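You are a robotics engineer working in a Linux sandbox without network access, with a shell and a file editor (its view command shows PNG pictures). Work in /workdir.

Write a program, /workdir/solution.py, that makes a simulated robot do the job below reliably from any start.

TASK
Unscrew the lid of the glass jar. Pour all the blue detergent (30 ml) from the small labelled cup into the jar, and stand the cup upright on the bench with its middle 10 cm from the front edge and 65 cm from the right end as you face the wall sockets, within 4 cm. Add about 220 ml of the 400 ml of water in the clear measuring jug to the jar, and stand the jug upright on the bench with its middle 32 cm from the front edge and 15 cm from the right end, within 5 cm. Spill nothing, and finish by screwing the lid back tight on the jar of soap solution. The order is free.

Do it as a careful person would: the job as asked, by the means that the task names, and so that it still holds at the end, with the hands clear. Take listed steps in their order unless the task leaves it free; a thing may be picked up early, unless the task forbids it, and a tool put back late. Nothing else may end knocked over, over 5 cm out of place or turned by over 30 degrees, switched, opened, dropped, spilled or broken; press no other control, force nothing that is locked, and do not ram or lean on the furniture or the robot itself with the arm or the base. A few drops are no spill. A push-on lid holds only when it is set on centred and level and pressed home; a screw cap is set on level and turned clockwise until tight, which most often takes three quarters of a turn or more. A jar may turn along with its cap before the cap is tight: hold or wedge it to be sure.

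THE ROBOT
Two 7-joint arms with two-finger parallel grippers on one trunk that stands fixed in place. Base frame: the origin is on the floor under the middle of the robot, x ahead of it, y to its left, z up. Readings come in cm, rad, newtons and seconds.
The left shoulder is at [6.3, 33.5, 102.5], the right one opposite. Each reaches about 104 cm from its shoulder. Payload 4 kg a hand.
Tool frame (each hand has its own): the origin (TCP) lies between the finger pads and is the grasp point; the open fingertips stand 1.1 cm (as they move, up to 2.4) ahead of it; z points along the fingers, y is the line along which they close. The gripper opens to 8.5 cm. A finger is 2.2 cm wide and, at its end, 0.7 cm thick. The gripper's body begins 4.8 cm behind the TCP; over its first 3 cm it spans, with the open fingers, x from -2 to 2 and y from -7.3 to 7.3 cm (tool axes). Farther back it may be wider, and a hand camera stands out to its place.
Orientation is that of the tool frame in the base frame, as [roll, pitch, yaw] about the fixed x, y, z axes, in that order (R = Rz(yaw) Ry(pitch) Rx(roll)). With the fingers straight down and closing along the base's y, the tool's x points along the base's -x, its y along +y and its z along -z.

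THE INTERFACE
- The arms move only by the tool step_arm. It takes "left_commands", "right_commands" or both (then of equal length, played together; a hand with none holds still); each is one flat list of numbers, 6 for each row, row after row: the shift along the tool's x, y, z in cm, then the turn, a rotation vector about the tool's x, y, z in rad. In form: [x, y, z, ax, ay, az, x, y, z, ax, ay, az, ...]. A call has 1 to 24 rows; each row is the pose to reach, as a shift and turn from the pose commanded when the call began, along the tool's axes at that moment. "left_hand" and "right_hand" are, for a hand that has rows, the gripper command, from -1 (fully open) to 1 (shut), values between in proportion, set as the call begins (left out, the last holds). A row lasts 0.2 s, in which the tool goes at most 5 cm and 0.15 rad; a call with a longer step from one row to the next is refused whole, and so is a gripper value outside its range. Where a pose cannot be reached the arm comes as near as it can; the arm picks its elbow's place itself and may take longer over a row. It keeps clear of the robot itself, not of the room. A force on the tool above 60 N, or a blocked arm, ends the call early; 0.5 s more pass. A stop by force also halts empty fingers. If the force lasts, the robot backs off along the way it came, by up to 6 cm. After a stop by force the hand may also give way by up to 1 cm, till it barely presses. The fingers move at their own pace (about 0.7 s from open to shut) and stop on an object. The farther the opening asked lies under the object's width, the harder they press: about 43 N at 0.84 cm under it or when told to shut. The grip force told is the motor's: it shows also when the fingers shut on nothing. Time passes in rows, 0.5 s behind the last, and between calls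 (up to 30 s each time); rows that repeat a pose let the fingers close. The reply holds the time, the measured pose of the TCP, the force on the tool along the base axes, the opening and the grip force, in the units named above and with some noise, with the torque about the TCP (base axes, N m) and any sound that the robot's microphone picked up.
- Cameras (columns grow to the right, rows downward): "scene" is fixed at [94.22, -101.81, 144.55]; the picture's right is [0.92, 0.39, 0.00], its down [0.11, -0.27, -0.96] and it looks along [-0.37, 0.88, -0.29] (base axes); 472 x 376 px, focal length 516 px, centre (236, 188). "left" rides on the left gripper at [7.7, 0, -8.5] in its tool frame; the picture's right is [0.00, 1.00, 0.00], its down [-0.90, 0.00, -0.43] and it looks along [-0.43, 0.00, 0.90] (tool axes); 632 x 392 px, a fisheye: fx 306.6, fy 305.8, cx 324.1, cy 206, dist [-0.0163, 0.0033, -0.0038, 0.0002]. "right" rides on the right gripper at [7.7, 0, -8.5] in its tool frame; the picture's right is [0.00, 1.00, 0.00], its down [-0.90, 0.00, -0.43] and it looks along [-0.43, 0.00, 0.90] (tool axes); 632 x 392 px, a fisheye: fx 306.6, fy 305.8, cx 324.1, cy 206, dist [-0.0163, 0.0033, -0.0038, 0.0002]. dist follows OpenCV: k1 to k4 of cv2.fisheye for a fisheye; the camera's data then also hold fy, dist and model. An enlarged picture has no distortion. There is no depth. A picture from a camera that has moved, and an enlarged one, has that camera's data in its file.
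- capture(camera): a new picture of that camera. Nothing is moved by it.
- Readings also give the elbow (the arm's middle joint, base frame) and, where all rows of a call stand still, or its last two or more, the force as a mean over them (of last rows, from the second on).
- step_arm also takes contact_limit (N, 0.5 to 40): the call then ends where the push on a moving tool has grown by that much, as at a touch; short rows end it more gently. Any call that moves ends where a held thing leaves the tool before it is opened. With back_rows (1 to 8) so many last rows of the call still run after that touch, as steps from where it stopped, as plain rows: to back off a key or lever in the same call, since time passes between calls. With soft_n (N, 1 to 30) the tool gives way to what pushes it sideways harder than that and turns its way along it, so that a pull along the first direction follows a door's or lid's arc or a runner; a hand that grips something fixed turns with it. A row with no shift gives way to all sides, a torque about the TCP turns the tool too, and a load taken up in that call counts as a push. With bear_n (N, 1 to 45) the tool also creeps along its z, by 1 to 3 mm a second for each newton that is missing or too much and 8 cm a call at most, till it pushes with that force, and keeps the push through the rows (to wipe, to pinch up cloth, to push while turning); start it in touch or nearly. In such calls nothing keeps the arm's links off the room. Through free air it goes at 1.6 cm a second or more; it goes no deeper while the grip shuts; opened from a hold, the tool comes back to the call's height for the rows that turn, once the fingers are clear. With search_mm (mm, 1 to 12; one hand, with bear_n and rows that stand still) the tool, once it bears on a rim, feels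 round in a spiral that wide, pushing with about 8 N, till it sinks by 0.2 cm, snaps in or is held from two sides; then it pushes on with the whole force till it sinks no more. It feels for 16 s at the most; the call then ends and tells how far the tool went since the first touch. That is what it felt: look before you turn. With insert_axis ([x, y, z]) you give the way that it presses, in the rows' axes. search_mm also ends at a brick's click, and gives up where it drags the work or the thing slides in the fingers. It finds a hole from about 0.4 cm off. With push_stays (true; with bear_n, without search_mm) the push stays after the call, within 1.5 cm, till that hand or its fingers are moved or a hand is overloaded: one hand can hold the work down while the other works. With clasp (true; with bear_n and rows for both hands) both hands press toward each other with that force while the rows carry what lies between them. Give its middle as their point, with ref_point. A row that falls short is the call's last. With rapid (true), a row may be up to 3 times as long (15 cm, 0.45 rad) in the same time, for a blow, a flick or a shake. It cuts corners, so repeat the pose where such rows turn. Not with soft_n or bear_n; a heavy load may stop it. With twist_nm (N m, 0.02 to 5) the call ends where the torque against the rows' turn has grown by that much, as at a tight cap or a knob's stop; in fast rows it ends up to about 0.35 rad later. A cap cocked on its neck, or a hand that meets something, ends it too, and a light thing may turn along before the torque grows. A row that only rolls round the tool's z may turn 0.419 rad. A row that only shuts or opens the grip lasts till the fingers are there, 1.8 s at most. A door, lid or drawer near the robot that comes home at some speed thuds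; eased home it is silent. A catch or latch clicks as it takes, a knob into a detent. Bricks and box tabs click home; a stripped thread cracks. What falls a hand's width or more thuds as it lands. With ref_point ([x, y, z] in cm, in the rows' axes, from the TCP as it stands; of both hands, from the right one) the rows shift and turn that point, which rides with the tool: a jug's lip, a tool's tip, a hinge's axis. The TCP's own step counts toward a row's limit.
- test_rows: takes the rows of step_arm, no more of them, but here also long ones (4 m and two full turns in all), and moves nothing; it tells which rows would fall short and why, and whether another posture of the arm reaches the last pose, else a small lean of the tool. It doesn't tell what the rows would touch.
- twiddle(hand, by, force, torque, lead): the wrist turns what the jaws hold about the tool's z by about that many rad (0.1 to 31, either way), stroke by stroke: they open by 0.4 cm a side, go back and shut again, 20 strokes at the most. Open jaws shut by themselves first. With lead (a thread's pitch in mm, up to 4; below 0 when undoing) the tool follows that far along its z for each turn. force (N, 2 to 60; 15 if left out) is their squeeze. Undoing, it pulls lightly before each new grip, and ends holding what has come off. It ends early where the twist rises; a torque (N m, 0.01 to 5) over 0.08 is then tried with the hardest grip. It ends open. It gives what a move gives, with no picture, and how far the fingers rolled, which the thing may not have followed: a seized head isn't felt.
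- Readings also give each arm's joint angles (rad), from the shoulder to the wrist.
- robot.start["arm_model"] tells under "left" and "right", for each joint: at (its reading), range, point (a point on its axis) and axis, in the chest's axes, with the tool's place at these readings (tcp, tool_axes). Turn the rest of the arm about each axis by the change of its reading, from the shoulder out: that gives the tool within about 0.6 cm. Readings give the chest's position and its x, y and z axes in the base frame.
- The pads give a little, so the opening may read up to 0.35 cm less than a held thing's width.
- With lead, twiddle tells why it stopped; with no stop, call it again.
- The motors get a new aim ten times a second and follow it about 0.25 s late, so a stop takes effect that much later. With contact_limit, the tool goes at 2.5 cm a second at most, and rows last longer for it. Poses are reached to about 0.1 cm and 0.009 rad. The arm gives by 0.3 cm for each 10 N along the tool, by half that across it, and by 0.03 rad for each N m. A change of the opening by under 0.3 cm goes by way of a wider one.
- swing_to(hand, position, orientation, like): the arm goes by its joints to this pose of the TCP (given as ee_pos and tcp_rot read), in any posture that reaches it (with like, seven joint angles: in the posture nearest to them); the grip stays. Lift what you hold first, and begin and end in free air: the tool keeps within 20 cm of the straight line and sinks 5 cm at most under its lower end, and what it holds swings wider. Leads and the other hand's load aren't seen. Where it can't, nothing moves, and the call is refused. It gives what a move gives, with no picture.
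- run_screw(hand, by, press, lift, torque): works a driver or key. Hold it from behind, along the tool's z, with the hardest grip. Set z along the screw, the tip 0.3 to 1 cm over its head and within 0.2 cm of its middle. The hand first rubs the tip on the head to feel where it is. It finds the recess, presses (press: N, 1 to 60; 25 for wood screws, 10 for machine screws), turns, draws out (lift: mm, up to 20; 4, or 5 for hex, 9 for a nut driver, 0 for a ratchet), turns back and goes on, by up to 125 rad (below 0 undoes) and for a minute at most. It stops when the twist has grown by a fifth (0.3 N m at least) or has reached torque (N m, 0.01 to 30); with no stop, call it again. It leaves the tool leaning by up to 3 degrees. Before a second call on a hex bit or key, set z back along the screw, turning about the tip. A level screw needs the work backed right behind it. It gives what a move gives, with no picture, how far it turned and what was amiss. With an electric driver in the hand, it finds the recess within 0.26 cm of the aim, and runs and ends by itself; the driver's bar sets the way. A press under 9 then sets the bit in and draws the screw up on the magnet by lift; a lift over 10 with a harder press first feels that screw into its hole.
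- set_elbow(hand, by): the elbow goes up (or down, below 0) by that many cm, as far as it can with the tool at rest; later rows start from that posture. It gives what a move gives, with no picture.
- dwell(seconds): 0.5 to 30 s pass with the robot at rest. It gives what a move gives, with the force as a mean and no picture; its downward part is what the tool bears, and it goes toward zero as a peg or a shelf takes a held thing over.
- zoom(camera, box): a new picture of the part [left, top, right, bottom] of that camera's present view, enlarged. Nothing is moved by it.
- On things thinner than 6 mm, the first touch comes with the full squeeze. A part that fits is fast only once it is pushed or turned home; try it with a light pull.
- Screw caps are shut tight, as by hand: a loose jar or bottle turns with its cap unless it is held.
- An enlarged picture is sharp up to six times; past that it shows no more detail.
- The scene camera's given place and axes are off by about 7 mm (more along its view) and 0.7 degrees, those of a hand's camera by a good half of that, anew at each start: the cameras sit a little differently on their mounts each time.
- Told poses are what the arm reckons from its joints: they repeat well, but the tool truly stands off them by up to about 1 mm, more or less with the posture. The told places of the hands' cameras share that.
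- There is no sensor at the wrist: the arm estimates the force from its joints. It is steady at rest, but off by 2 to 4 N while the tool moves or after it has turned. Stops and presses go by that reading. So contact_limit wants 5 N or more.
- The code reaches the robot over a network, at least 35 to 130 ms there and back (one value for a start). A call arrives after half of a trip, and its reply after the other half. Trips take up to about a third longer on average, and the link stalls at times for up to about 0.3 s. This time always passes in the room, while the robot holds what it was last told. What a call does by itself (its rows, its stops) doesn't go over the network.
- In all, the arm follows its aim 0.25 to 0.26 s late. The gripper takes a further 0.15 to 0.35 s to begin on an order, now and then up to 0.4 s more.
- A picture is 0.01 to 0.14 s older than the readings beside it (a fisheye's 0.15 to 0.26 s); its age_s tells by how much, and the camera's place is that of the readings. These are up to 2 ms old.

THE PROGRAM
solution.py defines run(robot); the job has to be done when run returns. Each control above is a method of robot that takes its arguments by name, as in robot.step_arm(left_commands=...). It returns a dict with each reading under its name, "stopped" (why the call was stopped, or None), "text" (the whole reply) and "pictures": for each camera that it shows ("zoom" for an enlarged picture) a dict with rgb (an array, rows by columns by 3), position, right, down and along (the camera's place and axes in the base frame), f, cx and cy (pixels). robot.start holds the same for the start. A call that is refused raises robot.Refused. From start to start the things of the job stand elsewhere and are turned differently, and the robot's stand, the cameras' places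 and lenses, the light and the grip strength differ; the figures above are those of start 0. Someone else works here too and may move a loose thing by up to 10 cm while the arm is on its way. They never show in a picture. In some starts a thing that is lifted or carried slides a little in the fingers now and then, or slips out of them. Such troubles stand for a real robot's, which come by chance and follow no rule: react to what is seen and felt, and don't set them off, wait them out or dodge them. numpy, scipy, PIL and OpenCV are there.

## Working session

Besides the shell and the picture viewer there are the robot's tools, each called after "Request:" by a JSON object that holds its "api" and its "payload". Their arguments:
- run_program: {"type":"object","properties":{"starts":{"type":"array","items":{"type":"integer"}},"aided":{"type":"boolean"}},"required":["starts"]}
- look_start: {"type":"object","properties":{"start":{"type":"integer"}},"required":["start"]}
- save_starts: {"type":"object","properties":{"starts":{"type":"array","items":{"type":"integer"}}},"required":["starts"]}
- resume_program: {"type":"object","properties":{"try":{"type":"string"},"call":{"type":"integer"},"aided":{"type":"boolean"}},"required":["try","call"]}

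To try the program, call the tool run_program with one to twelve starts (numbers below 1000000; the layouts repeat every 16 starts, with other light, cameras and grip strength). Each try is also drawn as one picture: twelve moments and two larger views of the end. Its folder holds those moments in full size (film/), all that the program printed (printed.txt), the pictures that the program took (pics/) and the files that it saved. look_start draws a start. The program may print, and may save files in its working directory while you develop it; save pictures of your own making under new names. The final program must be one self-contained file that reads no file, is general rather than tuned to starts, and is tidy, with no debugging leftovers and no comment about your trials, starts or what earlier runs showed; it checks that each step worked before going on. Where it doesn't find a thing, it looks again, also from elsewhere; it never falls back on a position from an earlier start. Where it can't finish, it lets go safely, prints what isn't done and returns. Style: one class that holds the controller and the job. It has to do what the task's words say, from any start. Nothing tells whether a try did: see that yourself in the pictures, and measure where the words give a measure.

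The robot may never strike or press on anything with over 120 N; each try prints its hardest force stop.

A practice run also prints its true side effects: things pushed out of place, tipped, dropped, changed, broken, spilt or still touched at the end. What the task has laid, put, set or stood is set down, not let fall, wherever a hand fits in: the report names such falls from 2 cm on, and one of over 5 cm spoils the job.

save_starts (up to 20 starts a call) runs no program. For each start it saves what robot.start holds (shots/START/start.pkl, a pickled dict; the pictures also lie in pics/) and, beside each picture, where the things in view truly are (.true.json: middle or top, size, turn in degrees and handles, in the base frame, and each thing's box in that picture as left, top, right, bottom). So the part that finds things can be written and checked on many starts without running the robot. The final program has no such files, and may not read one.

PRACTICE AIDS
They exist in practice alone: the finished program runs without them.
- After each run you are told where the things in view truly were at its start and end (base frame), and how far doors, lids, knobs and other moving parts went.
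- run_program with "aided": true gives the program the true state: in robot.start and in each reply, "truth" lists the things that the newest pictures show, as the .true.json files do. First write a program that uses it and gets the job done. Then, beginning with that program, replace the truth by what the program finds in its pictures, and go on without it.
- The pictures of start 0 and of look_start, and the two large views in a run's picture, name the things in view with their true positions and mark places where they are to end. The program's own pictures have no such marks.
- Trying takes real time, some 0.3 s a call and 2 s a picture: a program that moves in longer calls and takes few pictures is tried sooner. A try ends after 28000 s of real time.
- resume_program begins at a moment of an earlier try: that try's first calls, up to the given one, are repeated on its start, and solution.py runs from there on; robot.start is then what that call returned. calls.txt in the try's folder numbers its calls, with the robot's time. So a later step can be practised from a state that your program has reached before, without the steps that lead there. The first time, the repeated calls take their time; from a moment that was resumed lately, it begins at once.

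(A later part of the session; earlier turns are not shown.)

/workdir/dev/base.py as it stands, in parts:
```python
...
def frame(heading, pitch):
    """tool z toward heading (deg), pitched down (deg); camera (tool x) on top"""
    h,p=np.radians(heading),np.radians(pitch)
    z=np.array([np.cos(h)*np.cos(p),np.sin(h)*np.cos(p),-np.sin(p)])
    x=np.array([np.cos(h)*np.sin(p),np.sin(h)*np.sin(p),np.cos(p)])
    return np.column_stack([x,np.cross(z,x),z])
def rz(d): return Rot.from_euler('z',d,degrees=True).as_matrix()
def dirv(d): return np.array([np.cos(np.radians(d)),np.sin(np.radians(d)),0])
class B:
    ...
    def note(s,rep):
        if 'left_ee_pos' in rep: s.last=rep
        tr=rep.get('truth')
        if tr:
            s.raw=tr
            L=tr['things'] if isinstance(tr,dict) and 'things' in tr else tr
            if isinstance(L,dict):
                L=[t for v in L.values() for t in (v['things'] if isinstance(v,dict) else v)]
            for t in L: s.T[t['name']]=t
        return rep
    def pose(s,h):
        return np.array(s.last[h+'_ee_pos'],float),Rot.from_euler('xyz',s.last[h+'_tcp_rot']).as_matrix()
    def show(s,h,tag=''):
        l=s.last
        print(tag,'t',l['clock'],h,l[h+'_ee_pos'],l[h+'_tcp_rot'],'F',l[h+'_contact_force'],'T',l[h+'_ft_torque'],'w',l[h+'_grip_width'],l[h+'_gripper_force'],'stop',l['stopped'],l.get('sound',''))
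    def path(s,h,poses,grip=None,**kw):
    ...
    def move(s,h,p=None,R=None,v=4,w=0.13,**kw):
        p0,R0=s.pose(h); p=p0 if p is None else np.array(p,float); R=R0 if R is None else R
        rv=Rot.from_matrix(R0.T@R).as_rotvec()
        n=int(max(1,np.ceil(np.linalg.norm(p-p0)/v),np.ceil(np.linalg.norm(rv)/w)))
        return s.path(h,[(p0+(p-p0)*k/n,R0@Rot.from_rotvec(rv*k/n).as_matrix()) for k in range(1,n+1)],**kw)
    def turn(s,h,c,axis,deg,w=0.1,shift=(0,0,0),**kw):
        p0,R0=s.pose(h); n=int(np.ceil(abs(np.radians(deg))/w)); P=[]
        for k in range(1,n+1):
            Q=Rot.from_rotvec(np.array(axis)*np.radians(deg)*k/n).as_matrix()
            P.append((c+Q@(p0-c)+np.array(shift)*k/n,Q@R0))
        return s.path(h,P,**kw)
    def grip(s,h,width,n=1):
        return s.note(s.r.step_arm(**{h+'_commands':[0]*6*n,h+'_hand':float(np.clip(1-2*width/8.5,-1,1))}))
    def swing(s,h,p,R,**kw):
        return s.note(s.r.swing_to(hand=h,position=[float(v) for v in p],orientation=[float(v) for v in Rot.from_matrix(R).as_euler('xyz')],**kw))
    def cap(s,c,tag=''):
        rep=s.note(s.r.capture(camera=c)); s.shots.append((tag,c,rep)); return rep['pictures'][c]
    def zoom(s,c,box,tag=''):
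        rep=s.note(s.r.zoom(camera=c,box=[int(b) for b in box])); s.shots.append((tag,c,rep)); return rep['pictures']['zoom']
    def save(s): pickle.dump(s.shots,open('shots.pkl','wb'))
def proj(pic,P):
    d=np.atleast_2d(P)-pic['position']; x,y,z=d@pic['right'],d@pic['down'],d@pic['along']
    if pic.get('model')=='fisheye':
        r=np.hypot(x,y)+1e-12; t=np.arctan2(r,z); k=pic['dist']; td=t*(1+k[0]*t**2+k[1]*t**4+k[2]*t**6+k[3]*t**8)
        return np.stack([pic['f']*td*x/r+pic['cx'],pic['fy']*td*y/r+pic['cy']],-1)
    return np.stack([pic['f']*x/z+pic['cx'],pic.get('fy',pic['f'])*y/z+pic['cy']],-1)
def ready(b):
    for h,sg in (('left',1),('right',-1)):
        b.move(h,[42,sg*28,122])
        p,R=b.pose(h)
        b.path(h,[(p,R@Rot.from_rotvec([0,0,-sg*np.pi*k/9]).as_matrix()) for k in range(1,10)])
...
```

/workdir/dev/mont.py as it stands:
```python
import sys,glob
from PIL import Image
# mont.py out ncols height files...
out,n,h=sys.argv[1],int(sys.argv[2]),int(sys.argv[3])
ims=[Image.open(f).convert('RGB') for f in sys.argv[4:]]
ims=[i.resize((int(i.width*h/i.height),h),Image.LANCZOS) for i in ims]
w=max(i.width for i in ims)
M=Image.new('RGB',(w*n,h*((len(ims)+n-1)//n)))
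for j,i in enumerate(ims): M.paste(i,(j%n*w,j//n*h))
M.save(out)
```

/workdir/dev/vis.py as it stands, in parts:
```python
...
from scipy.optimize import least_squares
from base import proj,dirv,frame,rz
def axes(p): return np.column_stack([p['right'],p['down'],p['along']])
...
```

Request:
{"api": "run_program", "payload": {"starts": [12], "aided": true}}

```text
start 12: the program ran to its end; ended at 88 s after 48 calls; force stops 0; side effects: coin jar is still touched; picture: runs/005_start12/film.png
truly, at the start (base frame, cm): coin jar middle [58.8, -1.1, 94.2], turned -169.0 degrees; detergent cup middle [56.0, 16.8, 93.5], turned 93.0 degrees; measuring jug middle [60.6, -22.9, 97.2], turned -161.0 degrees; spray bottle trigger middle [68.3, 19.5, 112.5], turned to -0.0 degrees (shut 0.0, open 20.0); lid middle [58.8, -1.1, 98.7], turned -169.0 degrees; spray bottle middle [72.0, 19.5, 103.5], turned 0.0 degrees
truly, at the end (base frame, cm): coin jar middle [58.8, -1.1, 94.2], turned -169.0 degrees; detergent cup middle [56.0, 16.8, 93.5], turned 93.0 degrees; side bench top top [77.1, 37.0, 90.0], turned -90.0 degrees; measuring jug middle [60.6, -22.9, 97.2], turned -161.0 degrees; lid middle [58.8, -1.1, 98.8], turned -131.0 degrees; bath start key middle [73.2, -2.5, 94.6], slid to -0.0 (shut 0.0, open 0.3); ultrasonic bath middle [80.0, 3.0, 96.8], turned -90.0 degrees; bath lid middle [80.0, 3.0, 105.0], turned -90.0 degrees; spray bottle middle [72.0, 19.5, 103.5], turned 0.0 degrees; spray bottle trigger middle [68.3, 19.5, 112.5], turned to -0.0 degrees (shut 0.0, open 20.0); test stand speed knob middle [71.2, 31.5, 93.9], turned to 0.0 degrees (shut 0.0, open 270.0); marker pen middle [96.0, -19.0, 90.9], turned -20.0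 degrees; bath cord middle [100.7, -8.3, 93.6]
truly, parts that move: spray bottle trigger turns from 0 (shut) to 20 (open) degrees: -0 at the start, -0 to -0 on the way, -0 at the end; test stand speed knob turns from 0 (shut) to 270 (open) degrees: 0 at the start, 0 to 0 on the way, 0 at the end; test stand run key slides from 0 (shut) to 3 (open) mm: -0 at the start, -0 to -0 on the way, -0 at the end; bath start key slides from 0 (shut) to 3 (open) mm: -0 at the start, -0 to -0 on the way, -0 at the end; right side bench drawer slides from 0 (shut) to 415 (open) mm: 0 at the start, 0 to 0 on the way, 0 at the end
.08] w 7.96 41.6 stop None 
     [([58.8, -1.1, 94.2], -169.0, 0), ([58.8, -1.1, 98.8], 69.0, 0)]
pull t 60.0 right [58.78, -1.1, 100.36] [3.14, 0.002, 0.52] F [1.1, -1.4, -0.7] T [0.19, 0.14, -0.2] w 7.96 40.6 stop None 
     [([58.8, -1.1, 94.2], -169.0, 0), ([58.8, -1.1, 99.2], 69.0, 0)]
again t 60.8 right [58.76, -1.1, 100.34] [3.14, 0.002, 0.52] F [1.0, -1.6, -0.7] T [0.26, 0.15, -0.2] w 7.96 41.1 stop None 
back t 64.8 right [58.8, -1.07, 100.01] [-3.138, 0.002, -0.866] F [-0.5, 1.0, 0.3] T [-0.22, -0.1, 0.04] w 8.51 0.0 stop None 
grip t 66.5 right [58.8, -1.07, 100.06] [-3.138, 0.0, -0.868] F [0.5, 0.3, 0.4] T [-0.16, 0.15, 0.01] w 7.96 41.3 stop None 
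turn t 68.5 right [58.77, -1.11, 100.06] [3.14, 0.0, -0.169] F [0.6, -0.6, -1.5] T [0.18, 0.15, -0.38] w 7.96 41.8 stop None 
     [([58.8, -1.1, 94.2], -169.0, 0), ([58.8, -1.1, 98.8], 108.0, 0)]
turn t 70.5 right [58.76, -1.1, 100.06] [3.14, 0.002, 0.524] F [1.1, 0.0, -1.5] T [-0.05, 0.23, -0.18] w 7.96 41.7 stop None 
     [([58.8, -1.1, 94.2], -169.0, 0), ([58.8, -1.1, 98.8], 148.0, 0)]
pull t 71.7 right [58.78, -1.11, 100.44] [3.14, 0.002, 0.522] F [0.1, -0.7, -2.1] T [0.0, 0.19, -0.29] w 7.96 41.8 stop None 
     [([58.8, -1.1, 94.2], -169.0, 0), ([58.8, -1.1, 99.2], 148.0, 0)]
again t 72.5 right [58.77, -1.11, 100.41] [3.14, 0.002, 0.522] F [-0.3, -0.2, -1.8] T [-0.1, 0.2, -0.34] w 7.96 41.5 stop None 
back t 76.4 right [58.82, -1.12, 100.11] [-3.136, 0.004, -0.876] F [2.2, -0.5, 1.9] T [0.1, 0.4, -0.11] w 8.51 0.0 stop None 
grip t 78.1 right [58.81, -1.12, 100.16] [-3.134, 0.004, -0.874] F [2.0, -0.7, 4.2] T [0.02, 0.35, -0.26] w 7.99 42.1 stop None 
turn t 80.1 right [58.81, -1.13, 100.18] [-3.14, 0.007, -0.18] F [1.5, 0.6, 1.2] T [0.01, 0.38, -0.25] w 7.99 41.8 stop None 
     [([58.8, -1.1, 94.2], -169.0, 0), ([58.8, -1.2, 98.8], -171.0, 0)]
turn t 82.1 right [58.86, -1.07, 100.18] [-3.138, 0.005, 0.52] F [-0.1, -1.6, -0.1] T [0.04, 0.19, -0.22] w 7.99 41.6 stop None 
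     [([58.8, -1.1, 94.2], -169.0, 0), ([58.8, -1.1, 98.8], -131.0, 0)]
pull t 83.3 right [58.86, -1.09, 100.5] [-3.138, 0.005, 0.519] F [0.2, -0.8, -0.6] T [-0.03, 0.31, -0.28] w 7.99 41.5 stop None 
     [([58.8, -1.1, 94.2], -169.0, 0), ([58.8, -1.1, 99.2], -131.0, 0)]
again t 84.1 right [58.86, -1.08, 100.48] [-3.138, 0.005, 0.519] F [0.5, -0.6, -0.3] T [-0.06, 0.36, -0.31] w 7.99 42.1 stop None 
back t 88.1 right [58.74, -1.07, 100.24] [-3.14, 0.0, -0.878] F [1.2, 1.0, -0.3] T [-0.19, 0.26, -0.03] w 8.51 0.1 stop None
```

```bash
cd /workdir; head -34 runs/005_start12/printed.txt | cut -c1-150; ls runs/005_start12/film; python3 dev/mont.py dev/m.png 2 500 runs/005_start12/pics/*zoom.png runs/005_start12/film/07*
```

```text
 t 18.5 left [52.88, -0.16, 94.84] [3.136, -1.398, -0.168] F [-2.2, 0.0, 1.4] T [-0.03, -0.04, 0.59] w 8.51 0.1 stop None 
[0.852, 0.831, -0.237, 2.257, 2.286, 1.484, -2.976]
 t 22.3 left [58.72, -1.12, 94.8] [-3.142, -1.398, -0.171] F [0.4, 0.3, 0.6] T [0.01, 0.12, -0.05] w 8.51 0.0 stop None 
hold t 24.0 left [58.75, -1.16, 94.74] [-3.135, -1.398, -0.185] F [0.9, -0.5, -0.7] T [-0.03, -0.11, 0.07] w 7.88 42.0 stop None 
     [([58.8, -1.1, 94.2], -169.0, 0), ([58.8, -1.1, 98.7], -169.0, 0)]
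 t 27.9 right [58.79, -1.05, 102.29] [3.141, -0.002, -0.871] F [-4.8, 0.8, 0.9] T [-0.04, -0.34, -0.42] w 8.51 0.0 stop None 
 t 29.4 right [58.85, -1.1, 99.77] [3.141, -0.004, -0.871] F [1.0, -0.3, -0.4] T [-0.01, 0.26, 0.12] w 8.51 0.0 stop None 
grip t 31.1 right [58.86, -1.14, 99.78] [-3.138, 0.003, -0.873] F [1.0, -0.3, -1.2] T [-0.03, 0.16, -0.09] w 7.92 42.1 stop None 
turn t 33.1 right [58.85, -1.07, 99.93] [-3.138, 0.002, -0.171] F [0.5, -1.9, 1.4] T [0.17, 0.14, -0.14] w 7.92 41.0 stop None 
     [([58.8, -1.1, 94.2], -169.0, 0), ([58.8, -1.1, 98.8], -129.0, 0)]
turn t 35.1 right [58.82, -1.04, 99.94] [-3.138, 0.003, 0.522] F [1.3, -0.4, -0.1] T [0.02, 0.23, -0.47] w 7.92 41.4 stop None 
     [([58.8, -1.1, 94.2], -169.0, 0), ([58.8, -1.1, 98.8], -90.0, 0)]
pull t 36.4 right [58.84, -1.04, 100.21] [-3.14, 0.003, 0.52] F [1.0, -0.2, -0.5] T [-0.04, 0.14, -0.53] w 7.92 42.0 stop None 
     [([58.8, -1.1, 94.2], -169.0, 0), ([58.8, -1.1, 99.1], -90.0, 0)]
again t 37.2 right [58.83, -1.05, 100.19] [-3.14, 0.003, 0.52] F [1.2, -0.4, -0.7] T [-0.05, 0.18, -0.42] w 7.92 42.1 stop None 
back t 41.2 right [58.83, -1.07, 99.84] [-3.138, 0.0, -0.869] F [1.6, -2.4, -0.8] T [0.19, 0.25, -0.11] w 8.51 0.1 stop None 
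grip t 43.0 right [58.83, -1.05, 99.93] [-3.14, 0.0, -0.867] F [2.0, -2.3, -0.6] T [0.16, 0.27, -0.18] w 7.96 41.9 stop None 
turn t 45.0 right [58.79, -1.06, 99.93] [3.14, 0.0, -0.176] F [1.1, -1.1, 0.4] T [0.22, 0.29, -0.15] w 7.96 42.0 stop None 
     [([58.8, -1.1, 94.2], -169.0, 0), ([58.8, -1.1, 98.8], -51.0, 0)]
turn t 46.9 right [58.8, -1.07, 99.93] [3.141, 0.0, 0.529] F [1.8, -1.3, 0.6] T [0.22, 0.22, -0.09] w 7.96 41.8 stop None 
     [([58.8, -1.1, 94.2], -169.0, 0), ([58.8, -1.1, 98.8], -11.0, 0)]
pull t 48.1 right [58.76, -1.11, 100.25] [-3.14, 0.0, 0.527] F [1.5, -1.4, -0.1] T [0.24, 0.33, -0.34] w 7.96 41.8 stop None 
     [([58.8, -1.1, 94.2], -169.0, 0), ([58.8, -1.1, 99.2], -11.0, 0)]
again t 48.9 right [58.76, -1.11, 100.24] [-3.14, 0.0, 0.527] F [1.7, -1.5, -0.4] T [0.2, 0.37, -0.33] w 7.96 41.9 stop None 
back t 52.9 right [58.81, -1.04, 100.0] [-3.137, 0.002, -0.872] F [1.8, -0.8, -1.2] T [-0.13, 0.12, -0.05] w 8.51 0.1 stop None 
grip t 54.8 right [58.81, -1.05, 100.01] [-3.138, 0.002, -0.872] F [2.5, -0.3, 1.7] T [-0.1, 0.34, -0.06] w 7.96 41.5 stop None 
turn t 56.8 right [58.76, -1.09, 100.02] [3.14, 0.002, -0.178] F [1.1, -0.3, 0.3] T [0.19, 0.38, -0.24] w 7.96 41.4 stop None 
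     [([58.8, -1.1, 94.2], -169.0, 0), ([58.8, -1.1, 98.8], 29.0, 0)]
turn t 58.8 right [58.75, -1.1, 100.03] [3.14, 0.002, 0.522] F [1.2, -0.9, -0.1] T [0.1, 0.22, -0.08] w 7.96 41.6 stop None 
     [([58.8, -1.1, 94.2], -169.0, 0), ([58.8, -1.1, 98.8], 69.0, 0)]
pull t 60.0 right [58.78, -1.1, 100.36] [3.14, 0.002, 0.52] F [1.1, -1.4, -0.7] T [0.19, 0.14, -0.2] w 7.96 40.6 stop None 
     [([58.8, -1.1, 94.2], -169.0, 0), ([58.8, -1.1, 99.2], 69.0, 0)]
again t 60.8 right [58.76, -1.1, 100.34] [3.14, 0.002, 0.52] F [1.0, -1.6, -0.7] T [0.26, 0.15, -0.2] w 7.96 41.1 stop None 
back t 64.8 right [58.8, -1.07, 100.01] [-3.138, 0.002, -0.866] F [-0.5, 1.0, 0.3] T [-0.22, -0.1, 0.04] w 8.51 0.0 stop None 
00_0s.png
01_6s.png
02_19s.png
03_24s.png
04_35s.png
05_41s.png
06_53s.png
07_59s.png
08_70s.png
09_76s.png
10_88s.png
11_88s.png
```

View /workdir/dev/m.png

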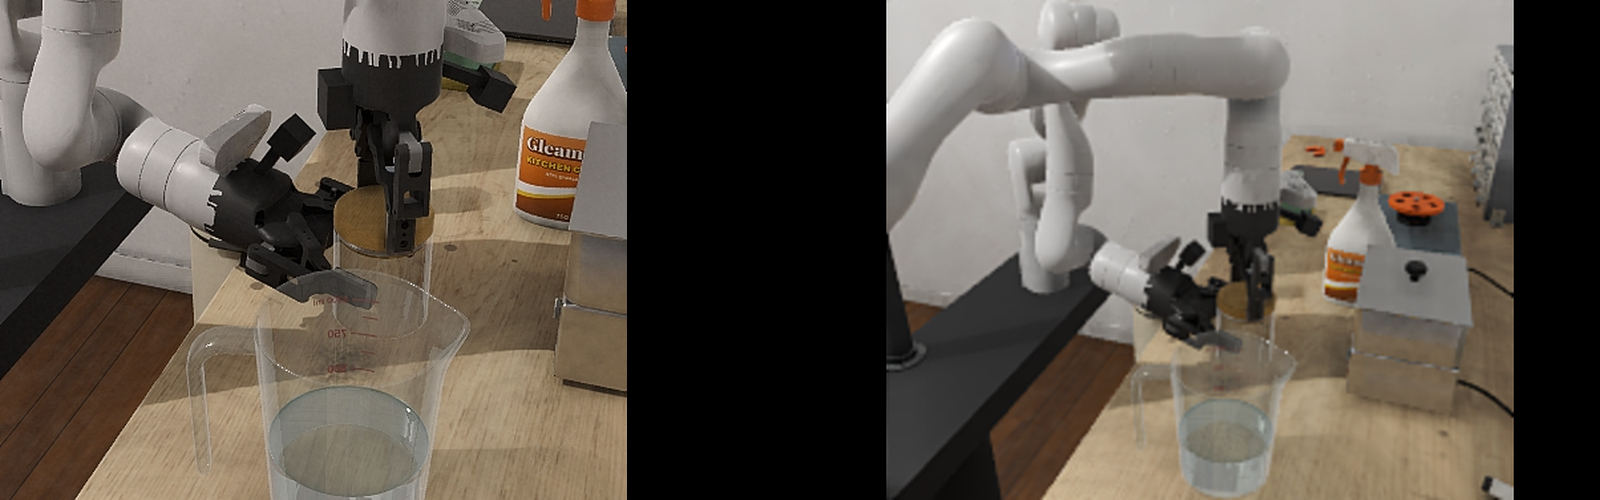

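```bash
cd /workdir; sed -n 12,20p runs/005_start12/calls.txt; sed -i '2a _LOG=open("log.txt","w",buffering=1)\nimport builtins\ndef print(*a): builtins.print(*a,file=_LOG)' dev/base.py; sed -i 's/^from base import proj,dirv,frame,rz/from base import proj,dirv,frame,rz/' dev/vis.py; cat > dev/e4.py <<'E'
def run(robot):
    b=B(robot); UP=np.array([0,0,1.])
    def tr(*n): print('    ',[(b.T[k]['centre'],b.T[k]['yaw'],b.T[k]['tilt']) for k in n],b.T['lid']['foot_top_z'],'L',b.last['left_ft_torque'],b.last['left_tcp_rot'],[l for l in b.last['text'].split('\n') if not l.startswith(('left','right','chest','clock'))])
    b.cap('scene'); tr('coin jar','lid')
    l=np.array([58.8,-1.1,99.8])
    for j in range(8):
        b.turn('right',l,UP,5 if j<4 else 15,shift=[0,0,0.01]); b.show('right','turn'); tr('coin jar','lid')
    b.move('right',l+[0,0,4]); b.show('right','up'); tr('coin jar','lid')
    b.move('right',l+[0,0,1.5],frame(30,90))
    b.move('right',l-[0,0,0.5],frame(30,90),v=0.2,contact_limit=6); b.show('right','down'); tr('coin jar','lid')
    for k in range(6):
        for j in range(2):
            r=b.turn('right',l,UP,-40,twist_nm=1.2,bear_n=8); b.show('right','turn'); tr('coin jar','lid')
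            if r['stopped']: break
        if r['stopped']: break
        b.grip('right',8.5)
        b.move('right',l,frame(30,90))
        b.grip('right',0)
    for j in range(3):
        r=b.turn('right',l,UP,-5); b.show('right','more'); tr('coin jar','lid')
    b.grip('right',8.5); tr('coin jar','lid')
E
cat dev/base.py dev/e4.py > solution.py
```

```text
12 29.4 s step_arm
13 31.1 s step_arm
14 33.1 s step_arm
15 35.1 s step_arm
16 35.2 s zoom
17 36.4 s step_arm
18 37.2 s step_arm
19 38.4 s step_arm
20 41.2 s step_arm
```

Request:
{"api": "resume_program", "payload": {"try": "005_start12", "call": 13, "aided": true}}

```text
start 12: the program ran to its end; ended at 82 s after 32 calls; force stops 0; side effects: coin jar is still touched; picture: runs/006_start12/film.png
truly, at the start (base frame, cm): coin jar middle [58.8, -1.1, 94.2], turned -169.0 degrees; detergent cup middle [56.0, 16.8, 93.5], turned 93.0 degrees; measuring jug middle [60.6, -22.9, 97.2], turned -161.0 degrees; spray bottle trigger middle [68.3, 19.5, 112.5], turned to -0.0 degrees (shut 0.0, open 20.0); lid middle [58.8, -1.1, 98.7], turned -169.0 degrees; spray bottle middle [72.0, 19.5, 103.5], turned 0.0 degrees
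truly, at the end (base frame, cm): coin jar middle [58.6, -1.2, 94.2], turned -172.0 degrees; detergent cup middle [56.0, 16.8, 93.5], turned 93.0 degrees; measuring jug middle [60.6, -22.9, 97.2], turned -161.0 degrees; lid middle [58.7, -1.2, 98.8], turned 70.0 degrees; bath start key middle [73.2, -2.5, 94.6], slid to -0.0 (shut 0.0, open 0.3); right side bench drawer middle [64.4, 4.1, 77.8], slid to 0.0 (shut 0.0, open 41.5); ultrasonic bath middle [80.0, 3.0, 96.8], turned -90.0 degrees; bath lid middle [80.0, 3.0, 105.0], turned -90.0 degrees; spray bottle middle [72.0, 19.5, 103.5], turned 0.0 degrees; spray bottle trigger middle [68.3, 19.5, 112.5], turned to -0.0 degrees (shut 0.0, open 20.0); test stand speed knob middle [71.2, 31.5, 93.9], turned to 0.0 degrees (shut 0.0, open 270.0); marker pen middle [96.0, -19.0, 90.9], turned -20.0 degrees; bath cord middle [100.7, -8.3, 93.6]
truly, parts that move: spray bottle trigger turns from 0 (shut) to 20 (open) degrees: -0 at the start, -0 to -0 on the way, -0 at the end; test stand speed knob turns from 0 (shut) to 270 (open) degrees: 0 at the start, 0 to 0 on the way, 0 at the end; test stand run key slides from 0 (shut) to 3 (open) mm: -0 at the start, -0 to -0 on the way, -0 at the end; bath start key slides from 0 (shut) to 3 (open) mm: -0 at the start, -0 to -0 on the way, -0 at the end; right side bench drawer slides from 0 (shut) to 415 (open) mm: 0 at the start, 0 to 0 on the way, 0 at the end
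```

```bash
cd /workdir; cat $(ls -d runs/* | tail -1)/log.txt | cut -c1-330
```

```text
     [([58.8, -1.1, 94.2], -169.0, 0), ([58.8, -1.1, 98.7], -169.0, 0)] [97.4, 100.0] L [-0.01, 0.02, 0.15] [-3.135, -1.398, -0.185] ['heard: pop']
turn t 32.0 right [58.9, -1.13, 99.94] [-3.138, 0.004, -0.784] F [-0.1, -1.3, -0.5] T [0.13, 0.14, -0.28] w 7.92 41.6 stop None 
     [([58.8, -1.1, 94.2], -169.0, 0), ([58.9, -1.1, 98.8], -164.0, 0)] [97.6, 100.1] L [0.0, 0.11, 0.13] [-3.136, -1.397, -0.185] []
turn t 32.8 right [58.88, -1.12, 99.93] [-3.138, 0.004, -0.698] F [-0.3, -0.8, 1.3] T [-0.1, 0.16, -0.15] w 7.92 42.0 stop None 
     [([58.8, -1.1, 94.2], -169.0, 0), ([58.9, -1.1, 98.8], -159.0, 0)] [97.5, 100.1] L [-0.01, 0.11, -0.03] [-3.134, -1.398, -0.185] []
turn t 33.7 right [58.86, -1.11, 99.93] [-3.136, 0.004, -0.614] F [0.2, -0.8, 2.9] T [0.03, 0.06, -0.09] w 7.92 41.3 stop None 
     [([58.8, -1.1, 94.2], -169.0, 0), ([58.8, -1.1, 98.8], -155.0, 0)] [97.5, 100.1] L [0.01, 0.06, 0.15] [-3.134, -1.398, -0.185] []
turn t 34.5 right [58.85, -1.15, 99.93] [-3.138, 0.003, -0.527] F [0.4, -0.4, 4.1] T [0.01, 0.33, -0.06] w 7.92 41.6 stop None 
     [([58.8, -1.1, 94.2], -169.0, 0), ([58.8, -1.1, 98.8], -150.0, 0)] [97.5, 100.1] L [-0.02, 0.02, 0.17] [-3.134, -1.398, -0.185] []
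turn t 35.7 right [58.86, -1.08, 99.93] [-3.138, 0.003, -0.265] F [1.8, -0.4, 2.5] T [0.02, 0.39, -0.37] w 7.92 41.8 stop None 
     [([58.8, -1.1, 94.2], -169.0, 0), ([58.8, -1.1, 98.8], -135.0, 0)] [97.5, 100.1] L [-0.06, 0.02, 0.02] [-3.134, -1.398, -0.185] []
turn t 36.9 right [58.86, -1.1, 99.93] [-3.138, 0.004, 0.0] F [2.5, 0.1, -0.7] T [-0.19, 0.4, 0.11] w 7.92 41.6 stop None 
     [([58.8, -1.1, 94.2], -169.0, 0), ([58.8, -1.1, 98.8], -119.0, 0)] [97.6, 100.1] L [-0.04, 0.05, -0.03] [-3.134, -1.398, -0.185] []
turn t 38.1 right [58.91, -1.05, 99.93] [-3.138, 0.003, 0.262] F [1.5, -0.1, -1.0] T [-0.2, 0.55, -0.1] w 7.92 41.6 stop None 
     [([58.8, -1.1, 94.2], -169.0, 0), ([58.9, -1.1, 98.8], -104.0, 0)] [97.6, 100.1] L [0.05, 0.12, 0.0] [-3.138, -1.398, -0.181] []
turn t 39.4 right [58.87, -1.02, 99.93] [-3.138, 0.003, 0.522] F [1.0, -2.4, -0.3] T [0.01, 0.26, 0.04] w 7.92 41.7 stop None 
     [([58.8, -1.1, 94.2], -169.0, 0), ([58.8, -1.1, 98.8], -90.0, 0)] [97.6, 100.1] L [0.04, 0.12, 0.03] [-3.14, -1.398, -0.18] []
up t 40.4 right [58.76, -1.03, 103.81] [-3.138, 0.003, 0.522] F [-0.2, -0.6, -0.7] T [0.03, 0.23, -0.08] w 7.92 41.9 stop None 
     [([58.8, -1.1, 94.2], -169.0, 0), ([58.7, -1.1, 102.7], -90.0, 0)] [101.4, 104.0] L [0.11, 0.16, 0.15] [-3.135, -1.398, -0.185] []
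STOP stopped in row 11 (right hand): the force on the tool changed by as much as was asked; the commanded pose now lies on the row's line, as far along as the tool got
down t 43.9 right [58.82, -1.04, 99.94] [3.138, 0.001, 0.531] F [0.0, 0.3, 1.2] T [-0.1, 0.08, 0.2] w 7.92 42.1 stop stopped in row 11 (right hand): the force on the tool changed by as much as was asked; the commanded pose now lies on the row's line, as far along as the tool got 
     [([58.8, -1.1, 94.2], -169.0, 0), ([58.8, -1.1, 98.8], -89.0, 0)] [97.5, 100.2] L [0.02, 0.0, 0.06] [-3.136, -1.398, -0.183] ["stopped in row 11 (right hand): the force on the tool changed by as much as was asked; the commanded pose now lies on the row's line, as far along as the tool got"]
turn t 45.9 right [58.88, -1.08, 99.9] [-3.138, -0.002, -0.166] F [-0.3, 1.6, 5.9] T [-0.29, 0.23, -0.08] w 7.92 42.0 stop None 
     [([58.8, -1.1, 94.2], -169.0, 0), ([58.9, -1.1, 98.8], -129.0, 0)] [97.5, 100.1] L [-0.05, -0.02, -0.03] [-3.135, -1.398, -0.187] []
turn t 47.9 right [58.84, -1.16, 99.89] [-3.14, -0.007, -0.866] F [0.1, 0.4, 8.0] T [0.13, 0.18, -0.13] w 7.92 41.5 stop None 
     [([58.8, -1.1, 94.2], -169.0, 0), ([58.8, -1.2, 98.8], -169.0, 1)] [97.5, 100.1] L [0.04, 0.11, 0.14] [-3.135, -1.398, -0.187] []
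turn t 57.2 right [58.81, -1.14, 98.87] [-3.14, 0.0, -0.142] F [0.9, -1.7, 7.5] T [0.23, 0.15, 1.15] w 7.96 41.4 stop None 
     [([58.7, -1.1, 94.2], -171.0, 0), ([58.7, -1.1, 98.8], 179.0, 0)] [97.6, 100.1] L [-0.05, -0.1, -0.91] [-3.138, -1.396, -0.215] ['heard: snap']
turn t 59.6 right [58.7, -1.12, 98.29] [-3.139, -0.002, -0.825] F [-1.0, -1.9, 4.6] T [0.18, -0.23, 1.54] w 7.88 39.9 stop None 
     [([58.7, -1.1, 94.2], -173.0, 0), ([58.7, -1.1, 98.8], 169.0, 0)] [97.6, 100.1] L [0.12, 0.25, -1.36] [-3.133, -1.395, -0.234] []
turn t 67.4 right [58.85, -1.08, 99.88] [-3.135, -0.003, -0.175] F [-1.6, 0.3, 8.1] T [-0.23, 0.17, 0.01] w 7.92 41.4 stop None 
     [([58.8, -1.1, 94.2], -170.0, 0), ([58.8, -1.1, 98.8], 132.0, 0)] [97.5, 100.1] L [-0.06, 0.09, -0.19] [-3.133, -1.396, -0.189] []
turn t 69.4 right [58.83, -1.09, 99.87] [-3.128, -0.004, -0.871] F [-1.0, 1.7, 8.1] T [-0.27, -0.08, 0.05] w 7.92 41.8 stop None 
     [([58.8, -1.1, 94.2], -170.0, 0), ([58.8, -1.1, 98.8], 92.0, 0)] [97.5, 100.1] L [0.06, 0.1, -0.1] [-3.133, -1.396, -0.189] []
STOP stopped in row 7 (right hand): the torque grew by the amount asked; the commanded pose is now the measured one
turn t 77.9 right [58.83, -1.09, 98.93] [3.136, 0.003, -0.017] F [0.9, 3.7, 1.4] T [-0.31, 0.08, -0.94] w 7.99 41.8 stop stopped in row 7 (right hand): the torque grew by the amount asked; the commanded pose is now the measured one 
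     [([58.6, -1.1, 94.2], -171.0, 0), ([58.7, -1.1, 98.8], 71.0, 0)] [97.6, 100.1] L [0.18, -0.07, 1.03] [-3.13, -1.395, -0.213] ['heard: snap', 'stopped in row 7 (right hand): the torque grew by the amount asked; the commanded pose is now the measured one']
more t 78.7 right [58.81, -1.17, 98.94] [3.134, 0.0, -0.063] F [-2.1, 1.6, 0.6] T [-0.36, -0.23, 0.58] w 7.99 42.1 stop None 
     [([58.6, -1.2, 94.2], -173.0, 0), ([58.6, -1.2, 98.8], 69.0, 0)] [97.6, 100.1] L [0.17, 0.08, -0.38] [-3.136, -1.395, -0.25] []
more t 79.5 right [58.84, -1.21, 98.93] [3.135, 0.003, -0.129] F [-1.0, -1.4, 0.3] T [0.1, -0.11, 1.2] w 7.99 41.6 stop None 
     [([58.5, -1.2, 94.2], -174.0, 0), ([58.6, -1.2, 98.8], 67.0, 0)] [97.6, 100.1] L [-0.04, -0.32, -1.18] [-3.141, -1.395, -0.265] []
more t 80.3 right [58.89, -1.25, 98.94] [3.135, 0.002, -0.22] F [0.1, -2.9, 1.1] T [0.24, 0.1, 1.19] w 7.96 42.1 stop None 
     [([58.5, -1.2, 94.2], -174.0, 0), ([58.5, -1.2, 98.8], 68.0, 0)] [97.6, 100.1] L [0.05, -0.06, -1.06] [3.131, -1.395, -0.249] []
     [([58.6, -1.2, 94.2], -172.0, 0), ([58.6, -1.2, 98.8], 70.0, 0)] [97.6, 100.1] L [-0.04, 0.02, 0.05] [-3.135, -1.393, -0.229] []
```

```bash
cd /workdir; python3 - <<'E'
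s=open('dev/base.py').read()
s=s.replace("        tr=rep.get('truth')\n","        for l in rep['text'].split('\\n'):\n            if l.startswith('heard'): print('   !!',l,rep.get('clock'),rep.get('heard'))\n        tr=rep.get('truth')\n")
s=s.replace(",'stop',l['stopped'],l.get('sound','')","")
open('dev/base.py','w').write(s)
E
cat > dev/e4.py <<'E'
def run(robot):
    b=B(robot); UP=np.array([0,0,1.])
    def tr(tag):
        l=b.last; print(tag,l['clock'],'z',l['right_ee_pos'][2],'yaw',round(np.degrees(l['right_tcp_rot'][2]),1),'F',l['right_contact_force'],'Tz',l['right_ft_torque'][2],'w',l['right_grip_width'],'| jar',b.T['coin jar']['yaw'],b.T['coin jar']['foot_top_z'][0],'lid',b.T['lid']['yaw'],b.T['lid']['foot_top_z'],'L',l['left_contact_force'][2],l['left_ft_torque'][2])
    def rel(z,a=0,n=1,**kw):
        r=b.note(robot.step_arm(right_commands=[v for k in range(1,n+1) for v in [0,0,z*k/n,0,0,float(np.radians(a))*k/n]],**kw))
        if r['stopped']: print(r['stopped'][:70])
    b.cap('scene'); tr('start')
    b.grip('right',0); tr('grip')
    b.note(robot.dwell(seconds=3)); tr('dwell')
    for j in range(8): rel(-0.15); tr('pull')
    for j in range(8): rel(0.15)
    for j in range(8): rel(0.15); tr('push')
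    for j in range(8): rel(-0.15); tr('ease')
    for j in range(8): rel(-0.15); tr('pull')
E
cat dev/base.py dev/e4.py > solution.py
```

```text
(no output)
```

Request:
{"api": "resume_program", "payload": {"try": "005_start12", "call": 12, "aided": true}}

```text
start 12: the program ran to its end; ended at 67 s after 43 calls; force stops 0; side effects: coin jar is still touched; coin jar/cap is still touched; picture: runs/007_start12/film.png
truly, at the start (base frame, cm): coin jar middle [58.8, -1.1, 94.2], turned -169.0 degrees; detergent cup middle [56.0, 16.8, 93.5], turned 93.0 degrees; measuring jug middle [60.6, -22.9, 97.2], turned -161.0 degrees; spray bottle trigger middle [68.3, 19.5, 112.5], turned to -0.0 degrees (shut 0.0, open 20.0); lid middle [58.8, -1.1, 98.7], turned -169.0 degrees; spray bottle middle [72.0, 19.5, 103.5], turned 0.0 degrees
truly, at the end (base frame, cm): coin jar middle [58.8, -1.1, 94.2], turned -168.0 degrees; detergent cup middle [56.0, 16.8, 93.5], turned 93.0 degrees; measuring jug middle [60.6, -22.9, 97.2], turned -161.0 degrees; lid middle [58.9, -1.1, 99.9], turned -170.0 degrees; bath start key middle [73.2, -2.5, 94.6], slid to -0.0 (shut 0.0, open 0.3); right side bench drawer middle [64.4, 4.1, 77.8], slid to 0.0 (shut 0.0, open 41.5); ultrasonic bath middle [80.0, 3.0, 96.8], turned -90.0 degrees; bath lid middle [80.0, 3.0, 105.0], turned -90.0 degrees; spray bottle middle [72.0, 19.5, 103.5], turned 0.0 degrees; spray bottle trigger middle [68.3, 19.5, 112.5], turned to -0.0 degrees (shut 0.0, open 20.0); test stand speed knob middle [71.2, 31.5, 93.9], turned to 0.0 degrees (shut 0.0, open 270.0); marker pen middle [96.0, -19.0, 90.9], turned -20.0 degrees; bath cord middle [100.7, -8.3, 93.6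]
truly, parts that move: spray bottle trigger turns from 0 (shut) to 20 (open) degrees: -0 at the start, -0 to -0 on the way, -0 at the end; test stand speed knob turns from 0 (shut) to 270 (open) degrees: 0 at the start, 0 to 0 on the way, 0 at the end; test stand run key slides from 0 (shut) to 3 (open) mm: -0 at the start, -0 to -0 on the way, -0 at the end; bath start key slides from 0 (shut) to 3 (open) mm: -0 at the start, -0 to -0 on the way, -0 at the end; right side bench drawer slides from 0 (shut) to 415 (open) mm: 0 at the start, 0 to 0 on the way, 0 at the end
```

```bash
cd /workdir; cat $(ls -d runs/* | tail -1)/log.txt | cut -c1-330
```

```text
start 29.4 z 99.77 yaw -49.9 F [1.0, -0.3, -0.4] Tz 0.12 w 8.51 | jar -169.0 90.0 lid -169.0 [97.4, 100.0] L 0.9 0.14
   !! heard: pop 31.3 pop
grip 31.3 z 99.8 yaw -50.0 F [0.7, -0.2, -1.0] Tz -0.09 w 7.92 | jar -169.0 90.0 lid -169.0 [97.4, 100.0] L 1.2 0.08
dwell 34.9 z 99.81 yaw -50.0 F [0.8, -0.4, -1.0] Tz -0.09 w 7.92 | jar -169.0 90.0 lid -169.0 [97.4, 100.0] L 1.0 0.07
pull 35.6 z 99.96 yaw -50.0 F [1.0, -0.5, -1.8] Tz -0.18 w 7.92 | jar -169.0 90.0 lid -169.0 [97.6, 100.1] L 1.6 0.08
pull 36.4 z 100.09 yaw -50.0 F [0.9, 0.2, -1.5] Tz -0.26 w 7.92 | jar -169.0 90.0 lid -169.0 [97.7, 100.2] L 0.9 0.02
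pull 37.2 z 100.27 yaw -50.0 F [1.3, -0.1, -2.1] Tz -0.22 w 7.92 | jar -169.0 90.0 lid -169.0 [97.9, 100.4] L 1.2 -0.03
pull 38.0 z 100.38 yaw -50.0 F [2.3, 0.2, -2.7] Tz -0.21 w 7.92 | jar -169.0 90.0 lid -169.0 [98.0, 100.5] L 1.2 0.02
pull 38.8 z 100.62 yaw -50.0 F [2.2, -0.6, -1.6] Tz -0.23 w 7.92 | jar -169.0 90.0 lid -169.0 [98.2, 100.8] L 1.0 0.03
pull 39.6 z 100.69 yaw -50.0 F [2.1, -0.7, -1.5] Tz -0.15 w 7.92 | jar -169.0 90.0 lid -169.0 [98.3, 100.8] L 1.1 0.04
pull 40.4 z 100.84 yaw -50.0 F [1.6, -0.8, -1.7] Tz -0.13 w 7.92 | jar -169.0 90.0 lid -169.0 [98.4, 101.0] L 1.1 0.09
pull 41.2 z 100.98 yaw -50.0 F [1.6, -1.9, -1.7] Tz -0.21 w 7.92 | jar -169.0 90.0 lid -169.0 [98.6, 101.1] L 1.1 0.11
push 48.5 z 99.94 yaw -50.0 F [2.8, -1.4, 4.3] Tz 0.1 w 7.92 | jar -169.0 90.0 lid -169.0 [97.5, 100.1] L 0.9 -0.08
push 49.2 z 99.92 yaw -49.9 F [2.7, -1.6, 5.4] Tz 0.02 w 7.92 | jar -169.0 90.0 lid -169.0 [97.5, 100.1] L 0.7 0.16
push 50.0 z 99.92 yaw -49.9 F [2.3, -2.2, 6.8] Tz 0.07 w 7.92 | jar -169.0 90.0 lid -169.0 [97.5, 100.1] L 0.7 0.18
   !! heard: snap 50.8 snap
push 50.8 z 99.83 yaw -49.9 F [0.2, -2.3, 10.0] Tz -0.16 w 7.92 | jar -169.0 90.0 lid -169.0 [97.4, 100.0] L 1.0 0.25
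push 51.6 z 99.83 yaw -49.9 F [2.7, -1.3, 11.1] Tz -0.15 w 7.92 | jar -169.0 90.0 lid -169.0 [97.4, 100.0] L 0.8 -0.06
push 52.4 z 99.83 yaw -49.8 F [0.9, -1.5, 15.3] Tz 0.01 w 7.92 | jar -169.0 90.0 lid -169.0 [97.4, 100.0] L 2.7 -0.36
push 53.2 z 99.83 yaw -49.8 F [2.5, -1.8, 14.2] Tz 0.07 w 7.92 | jar -169.0 90.0 lid -169.0 [97.4, 100.0] L 1.0 -0.11
push 54.0 z 99.82 yaw -49.8 F [3.6, -1.4, 15.6] Tz -0.04 w 7.92 | jar -169.0 90.0 lid -169.0 [97.4, 100.0] L 0.1 0.21
ease 54.8 z 99.82 yaw -49.8 F [2.6, -1.0, 17.0] Tz -0.06 w 7.92 | jar -169.0 90.0 lid -169.0 [97.4, 100.0] L 1.0 0.39
ease 55.6 z 99.82 yaw -49.8 F [3.9, -1.0, 13.0] Tz -0.25 w 7.92 | jar -169.0 90.0 lid -169.0 [97.4, 100.0] L 0.8 0.17
ease 56.4 z 99.82 yaw -49.9 F [3.6, -1.2, 10.7] Tz -0.23 w 7.92 | jar -168.0 90.0 lid -169.0 [97.4, 100.0] L 0.1 0.04
ease 57.2 z 99.82 yaw -49.9 F [3.2, -2.2, 9.0] Tz -0.18 w 7.92 | jar -168.0 90.0 lid -169.0 [97.4, 100.0] L 0.4 -0.02
ease 58.0 z 99.82 yaw -49.9 F [2.3, -2.1, 8.5] Tz -0.12 w 7.92 | jar -168.0 90.0 lid -169.0 [97.4, 100.0] L 1.2 0.09
ease 58.8 z 99.82 yaw -49.9 F [2.7, -1.4, 5.6] Tz -0.09 w 7.92 | jar -168.0 90.0 lid -169.0 [97.4, 100.0] L 0.2 0.22
ease 59.6 z 99.83 yaw -49.9 F [3.1, -2.4, 2.7] Tz -0.09 w 7.92 | jar -168.0 90.0 lid -169.0 [97.4, 100.0] L 0.3 0.11
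ease 60.4 z 99.83 yaw -49.9 F [1.6, -2.4, 1.3] Tz -0.08 w 7.92 | jar -168.0 90.0 lid -169.0 [97.4, 100.0] L 0.5 0.09
pull 61.2 z 99.83 yaw -49.9 F [1.9, -3.3, -1.4] Tz -0.15 w 7.92 | jar -168.0 90.0 lid -169.0 [97.4, 100.0] L 0.5 0.06
   !! heard: pop 62.1 pop
pull 62.1 z 100.15 yaw -49.9 F [0.6, -2.3, -0.1] Tz -0.23 w 7.92 | jar -168.0 90.0 lid -170.0 [97.8, 100.3] L 0.9 0.19
pull 62.9 z 100.24 yaw -50.0 F [0.4, -2.4, 0.2] Tz -0.18 w 7.92 | jar -168.0 90.0 lid -170.0 [97.8, 100.4] L 1.3 0.15
pull 63.7 z 100.39 yaw -50.0 F [0.8, -2.6, 0.1] Tz -0.22 w 7.92 | jar -168.0 90.0 lid -170.0 [98.0, 100.6] L 1.4 0.17
pull 64.5 z 100.54 yaw -50.0 F [0.1, -1.6, -0.4] Tz -0.11 w 7.92 | jar -168.0 90.0 lid -170.0 [98.1, 100.7] L 1.3 0.18
pull 65.3 z 100.7 yaw -50.0 F [0.1, -1.9, 0.0] Tz -0.12 w 7.92 | jar -168.0 90.0 lid -170.0 [98.3, 100.9] L 1.4 0.17
pull 66.1 z 100.88 yaw -50.0 F [0.3, -1.6, -0.9] Tz -0.14 w 7.92 | jar -168.0 90.0 lid -170.0 [98.5, 101.0] L 1.3 0.15
pull 66.9 z 100.99 yaw -50.0 F [0.7, -1.9, -1.0] Tz -0.14 w 7.92 | jar -168.0 90.0 lid -170.0 [98.6, 101.2] L 1.1 0.15
```

```bash
cd /workdir; cat >> dev/base.py <<'E'
LIM=np.array([3.054,2.199,3.054,2.53,3.054,2.042,3.054])
def wrap(a): return (a+np.pi)%(2*np.pi)-np.pi
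def postures(h,p,R,sw=np.radians(np.arange(-30,91,10))):
    s=1 if h=='left' else -1; S=np.array([6.2,33.3*s,102.5]); L1,L2=42.08,31.43
    W=p-30.95*R[:,2]; d=np.linalg.norm(W-S)
    if d>L1+L2-0.02 or d<24.3: return np.zeros((0,7))
    n=(W-S)/d; up=np.array([0,0,1.])-n[2]*n; up/=np.linalg.norm(up); out=s*np.cross(up,n)
    a=(L1**2-L2**2+d*d)/(2*d); r=np.sqrt(L1**2-a*a); Q=[]
    for w in sw:
        e=np.cos(w)*up+np.sin(w)*out; u=(a*n+r*e)/L1; f=(d*n-L1*u)/L2; y=np.cross(e,n)
        A=np.column_stack([np.cross(y,u),y,u]); F=np.column_stack([np.cross(y,f),y,f])
        a1,a2,a3=Rot.from_matrix(A).as_euler('ZYZ'); a5,a6,a7=Rot.from_matrix(F.T@R@rz(180)).as_euler('ZYZ')
        q4=np.arccos(u@f)
        for (b1,b2,b3) in ((a1,a2,a3),(a1+np.pi,-a2,a3+np.pi)):
            for (b5,b6,b7) in ((a5,a6,a7),(a5+np.pi,-a6,a7+np.pi)):
                Q.append(wrap(np.array([-s*b1,b2,s*b3,q4,s*b5,b6,s*b7])))
    return np.array(Q)
def best(h,p,R):
    Q=postures(h,p,R)
    if not len(Q): return None
    return Q[np.argmin(((Q/LIM)**4).sum(1))]
def go(b,h,p,R):
    q=best(h,np.array(p,float),R); print('like',q.round(2))
    b.swing(h,p,R,like=[float(v) for v in q]); print('got',b.last[h+'_joint angles'])
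E
cat > dev/e5.py <<'E'
def run(robot):
    b=B(robot); UP=np.array([0,0,1.])
    def tr(h,tag,*n):
        b.show(h,tag); print('    ',b.last[h+'_joint angles'],[(b.T[k]['centre'],b.T[k]['yaw'],b.T[k]['tilt']) for k in n])
    print(best('left',*b.pose('left')),best('right',*b.pose('right')))
    jar=np.array(b.T['coin jar']['centre']); jar[2]=90
    cup=np.array(b.T['detergent cup']['centre']); cup[2]=90
    J='measuring jug'; yaw=b.T[J]['yaw']; jug=np.array(b.T[J]['centre'])-1.4*dirv(yaw); jug[2]=90
    ready(b)
    g=jug+8.8*dirv(yaw)+13.2*UP; R=frame(yaw+180,90)
    b.move('right',g+8*UP,R,grip=-0.3); b.move('right',g,R,v=1); b.grip('right',0); tr('right','pinch',J)
    b.turn('right',jug,UP,-125-yaw); b.grip('right',6); tr('right','turned',J); yaw=-125
    b.move('right',b.pose('right')[0]+10*UP); b.grip('right',8.5)
    R=frame(-10,10); g=jar+[0,0,4.8]
    go(b,'left',g-6*dirv(-10)+[0,0,12],R); b.move('left',g-6*dirv(-10),R)
    b.move('left',g,R,v=1); b.grip('left',0); tr('left','hold','coin jar')
    l=jar+[0,0,9.9]
    b.move('right',l+[0,0,10],frame(-50,90)); b.move('right',l+[0,0,2.5],frame(-50,90)); b.move('right',l,frame(-50,90),v=1)
    b.grip('right',0); b.turn('right',l,UP,80,shift=[0,0,0.2]); b.move('right',l+4*UP); tr('right','off','lid')
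    b.grip('left',8.5); b.move('left',g-7*dirv(-10),R,v=2); b.move('left',g-7*dirv(-10)+14*UP,R)
    park=np.array([67,-10,91.5+1.0])
    b.move('right',park+12*UP,frame(50,90)); b.move('right',park+1*UP,frame(50,90)); b.move('right',park,frame(50,90),v=0.3); tr('right','park','lid')
    b.grip('right',8.5); b.move('right',park+20*UP); tr('right','parked','lid')
    R=frame(yaw+180,5); g=jug+9.0*dirv(yaw)+8.5*UP
    go(b,'right',g+6*dirv(yaw)+10*UP,R)
    # cup
    hd=-40; R=frame(hd,10); g=cup+4.3*UP
    hd=-55; R=frame(hd,10)
    b.move('left',g-5*dirv(hd)+12*UP,R); b.move('left',g-5*dirv(hd),R); tr('left','precup'); b.move('left',g,R,v=1)
    b.grip('left',0); tr('left','cup','detergent cup')
    b.move('left',g+10*UP,R,v=2); b.cap('scene'); tr('left','lift','detergent cup')
    hd=-10; R=frame(hd,10); d=dirv(hd-90)
    lip=jar-1.0*d+12.5*UP
    b.move('left',lip-2.3*d-2.7*UP+5*UP,R); tr('left','over','detergent cup')
    b.turn('left',lip+5*UP,dirv(hd),50,shift=-3*UP); tr('left','50','detergent cup')
    lip=lip+2*UP
    for k in range(7):
        sh=-1.0*UP if k<4 else 0*UP
        b.turn('left',lip,dirv(hd),10,w=0.03,shift=sh); lip=lip+sh; tr('left','tilt','detergent cup')
        if k in (1,3,6): b.zoom('left',[174,56,474,356])
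    b.note(robot.dwell(seconds=8)); b.zoom('left',[174,56,474,356])
    u,v=proj(robot.start['pictures']['scene'],jar+9*UP)[0]; b.zoom('scene',[u-70,v-70,u+70,v+70])
    b.turn('left',lip,dirv(hd),-120,shift=8*UP); b.zoom('left',[174,56,474,356])
    hd=-55; R=frame(hd,10); g=np.array([55,27,94.3])
    b.move('left',g+10*UP,R); b.move('left',g,R,v=1);  b.cap('scene'); tr('left','set','detergent cup')
    b.grip('left',8.5); b.move('left',g+12*UP,R)
    b.move('left',jar-14*dirv(-5)+14*UP,frame(-5,15)); tr('left','watch')
    b.save()
E
cat dev/base.py dev/e5.py > solution.py
```

```text
(no output)
```

Request:
{"api": "run_program", "payload": {"starts": [12], "aided": true}}

```text
start 12: the program ran to its end; ended at 129 s after 59 calls; force stops 0; side effects: none; picture: runs/008_start12/film.png
truly, at the start (base frame, cm): coin jar middle [58.8, -1.1, 94.2], turned -169.0 degrees; detergent cup middle [56.0, 16.8, 93.5], turned 93.0 degrees; measuring jug middle [60.6, -22.9, 97.2], turned -161.0 degrees; spray bottle trigger middle [68.3, 19.5, 112.5], turned to -0.0 degrees (shut 0.0, open 20.0); lid middle [58.8, -1.1, 98.7], turned -169.0 degrees; spray bottle middle [72.0, 19.5, 103.5], turned 0.0 degrees
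truly, at the end (base frame, cm): coin jar middle [58.6, -1.1, 94.2], turned 177.0 degrees; detergent cup middle [55.1, 26.8, 93.5], turned 93.0 degrees; measuring jug middle [61.1, -23.7, 97.2], turned -125.0 degrees; spray bottle trigger middle [68.3, 19.5, 112.5], turned to -0.0 degrees (shut 0.0, open 20.0); spray bottle middle [72.0, 19.5, 103.5], turned 0.0 degrees; test stand speed knob middle [71.2, 31.5, 93.9], turned to 0.0 degrees (shut 0.0, open 270.0); bath start key middle [73.2, -2.5, 94.6], slid to -0.0 (shut 0.0, open 0.3); bath lid middle [79.8, 3.1, 105.0], turned -90.0 degrees; lid middle [67.3, -10.0, 91.3], turned -74.0 degrees; right side bench drawer middle [64.4, 4.1, 77.8], slid to 0.0 (shut 0.0, open 41.5); ultrasonic bath middle [80.0, 3.0, 96.8], turned -90.0 degrees; sponge middle [57.1, 50.0, 91.6]; test flywheel middle [80.0, 39.0, 100.0], turned to -0.0 degrees (shut 0.0, open 360.0); motor test stand middle [80.0, 39.0, 94.2], turned -90.0 degrees
truly, parts that move: spray bottle trigger turns from 0 (shut) to 20 (open) degrees: -0 at the start, -0 to -0 on the way, -0 at the end; test stand speed knob turns from 0 (shut) to 270 (open) degrees: 0 at the start, 0 to 0 on the way, 0 at the end; test stand run key slides from 0 (shut) to 3 (open) mm: -0 at the start, -0 to -0 on the way, -0 at the end; bath start key slides from 0 (shut) to 3 (open) mm: -0 at the start, -0 to -0 on the way, -0 at the end; right side bench drawer slides from 0 (shut) to 415 (open) mm: 0 at the start, 0 to 0 on the way, 0 at the end; test flywheel turns from 0 (shut) to 360 (open) degrees: -0 at the start, -0 to -0 on the way, -0 at the end; kitchen scale tare button slides from 0 (shut) to 2 (open) mm: -0 at the start, -0 to -0 on the way, -0 at the end
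```

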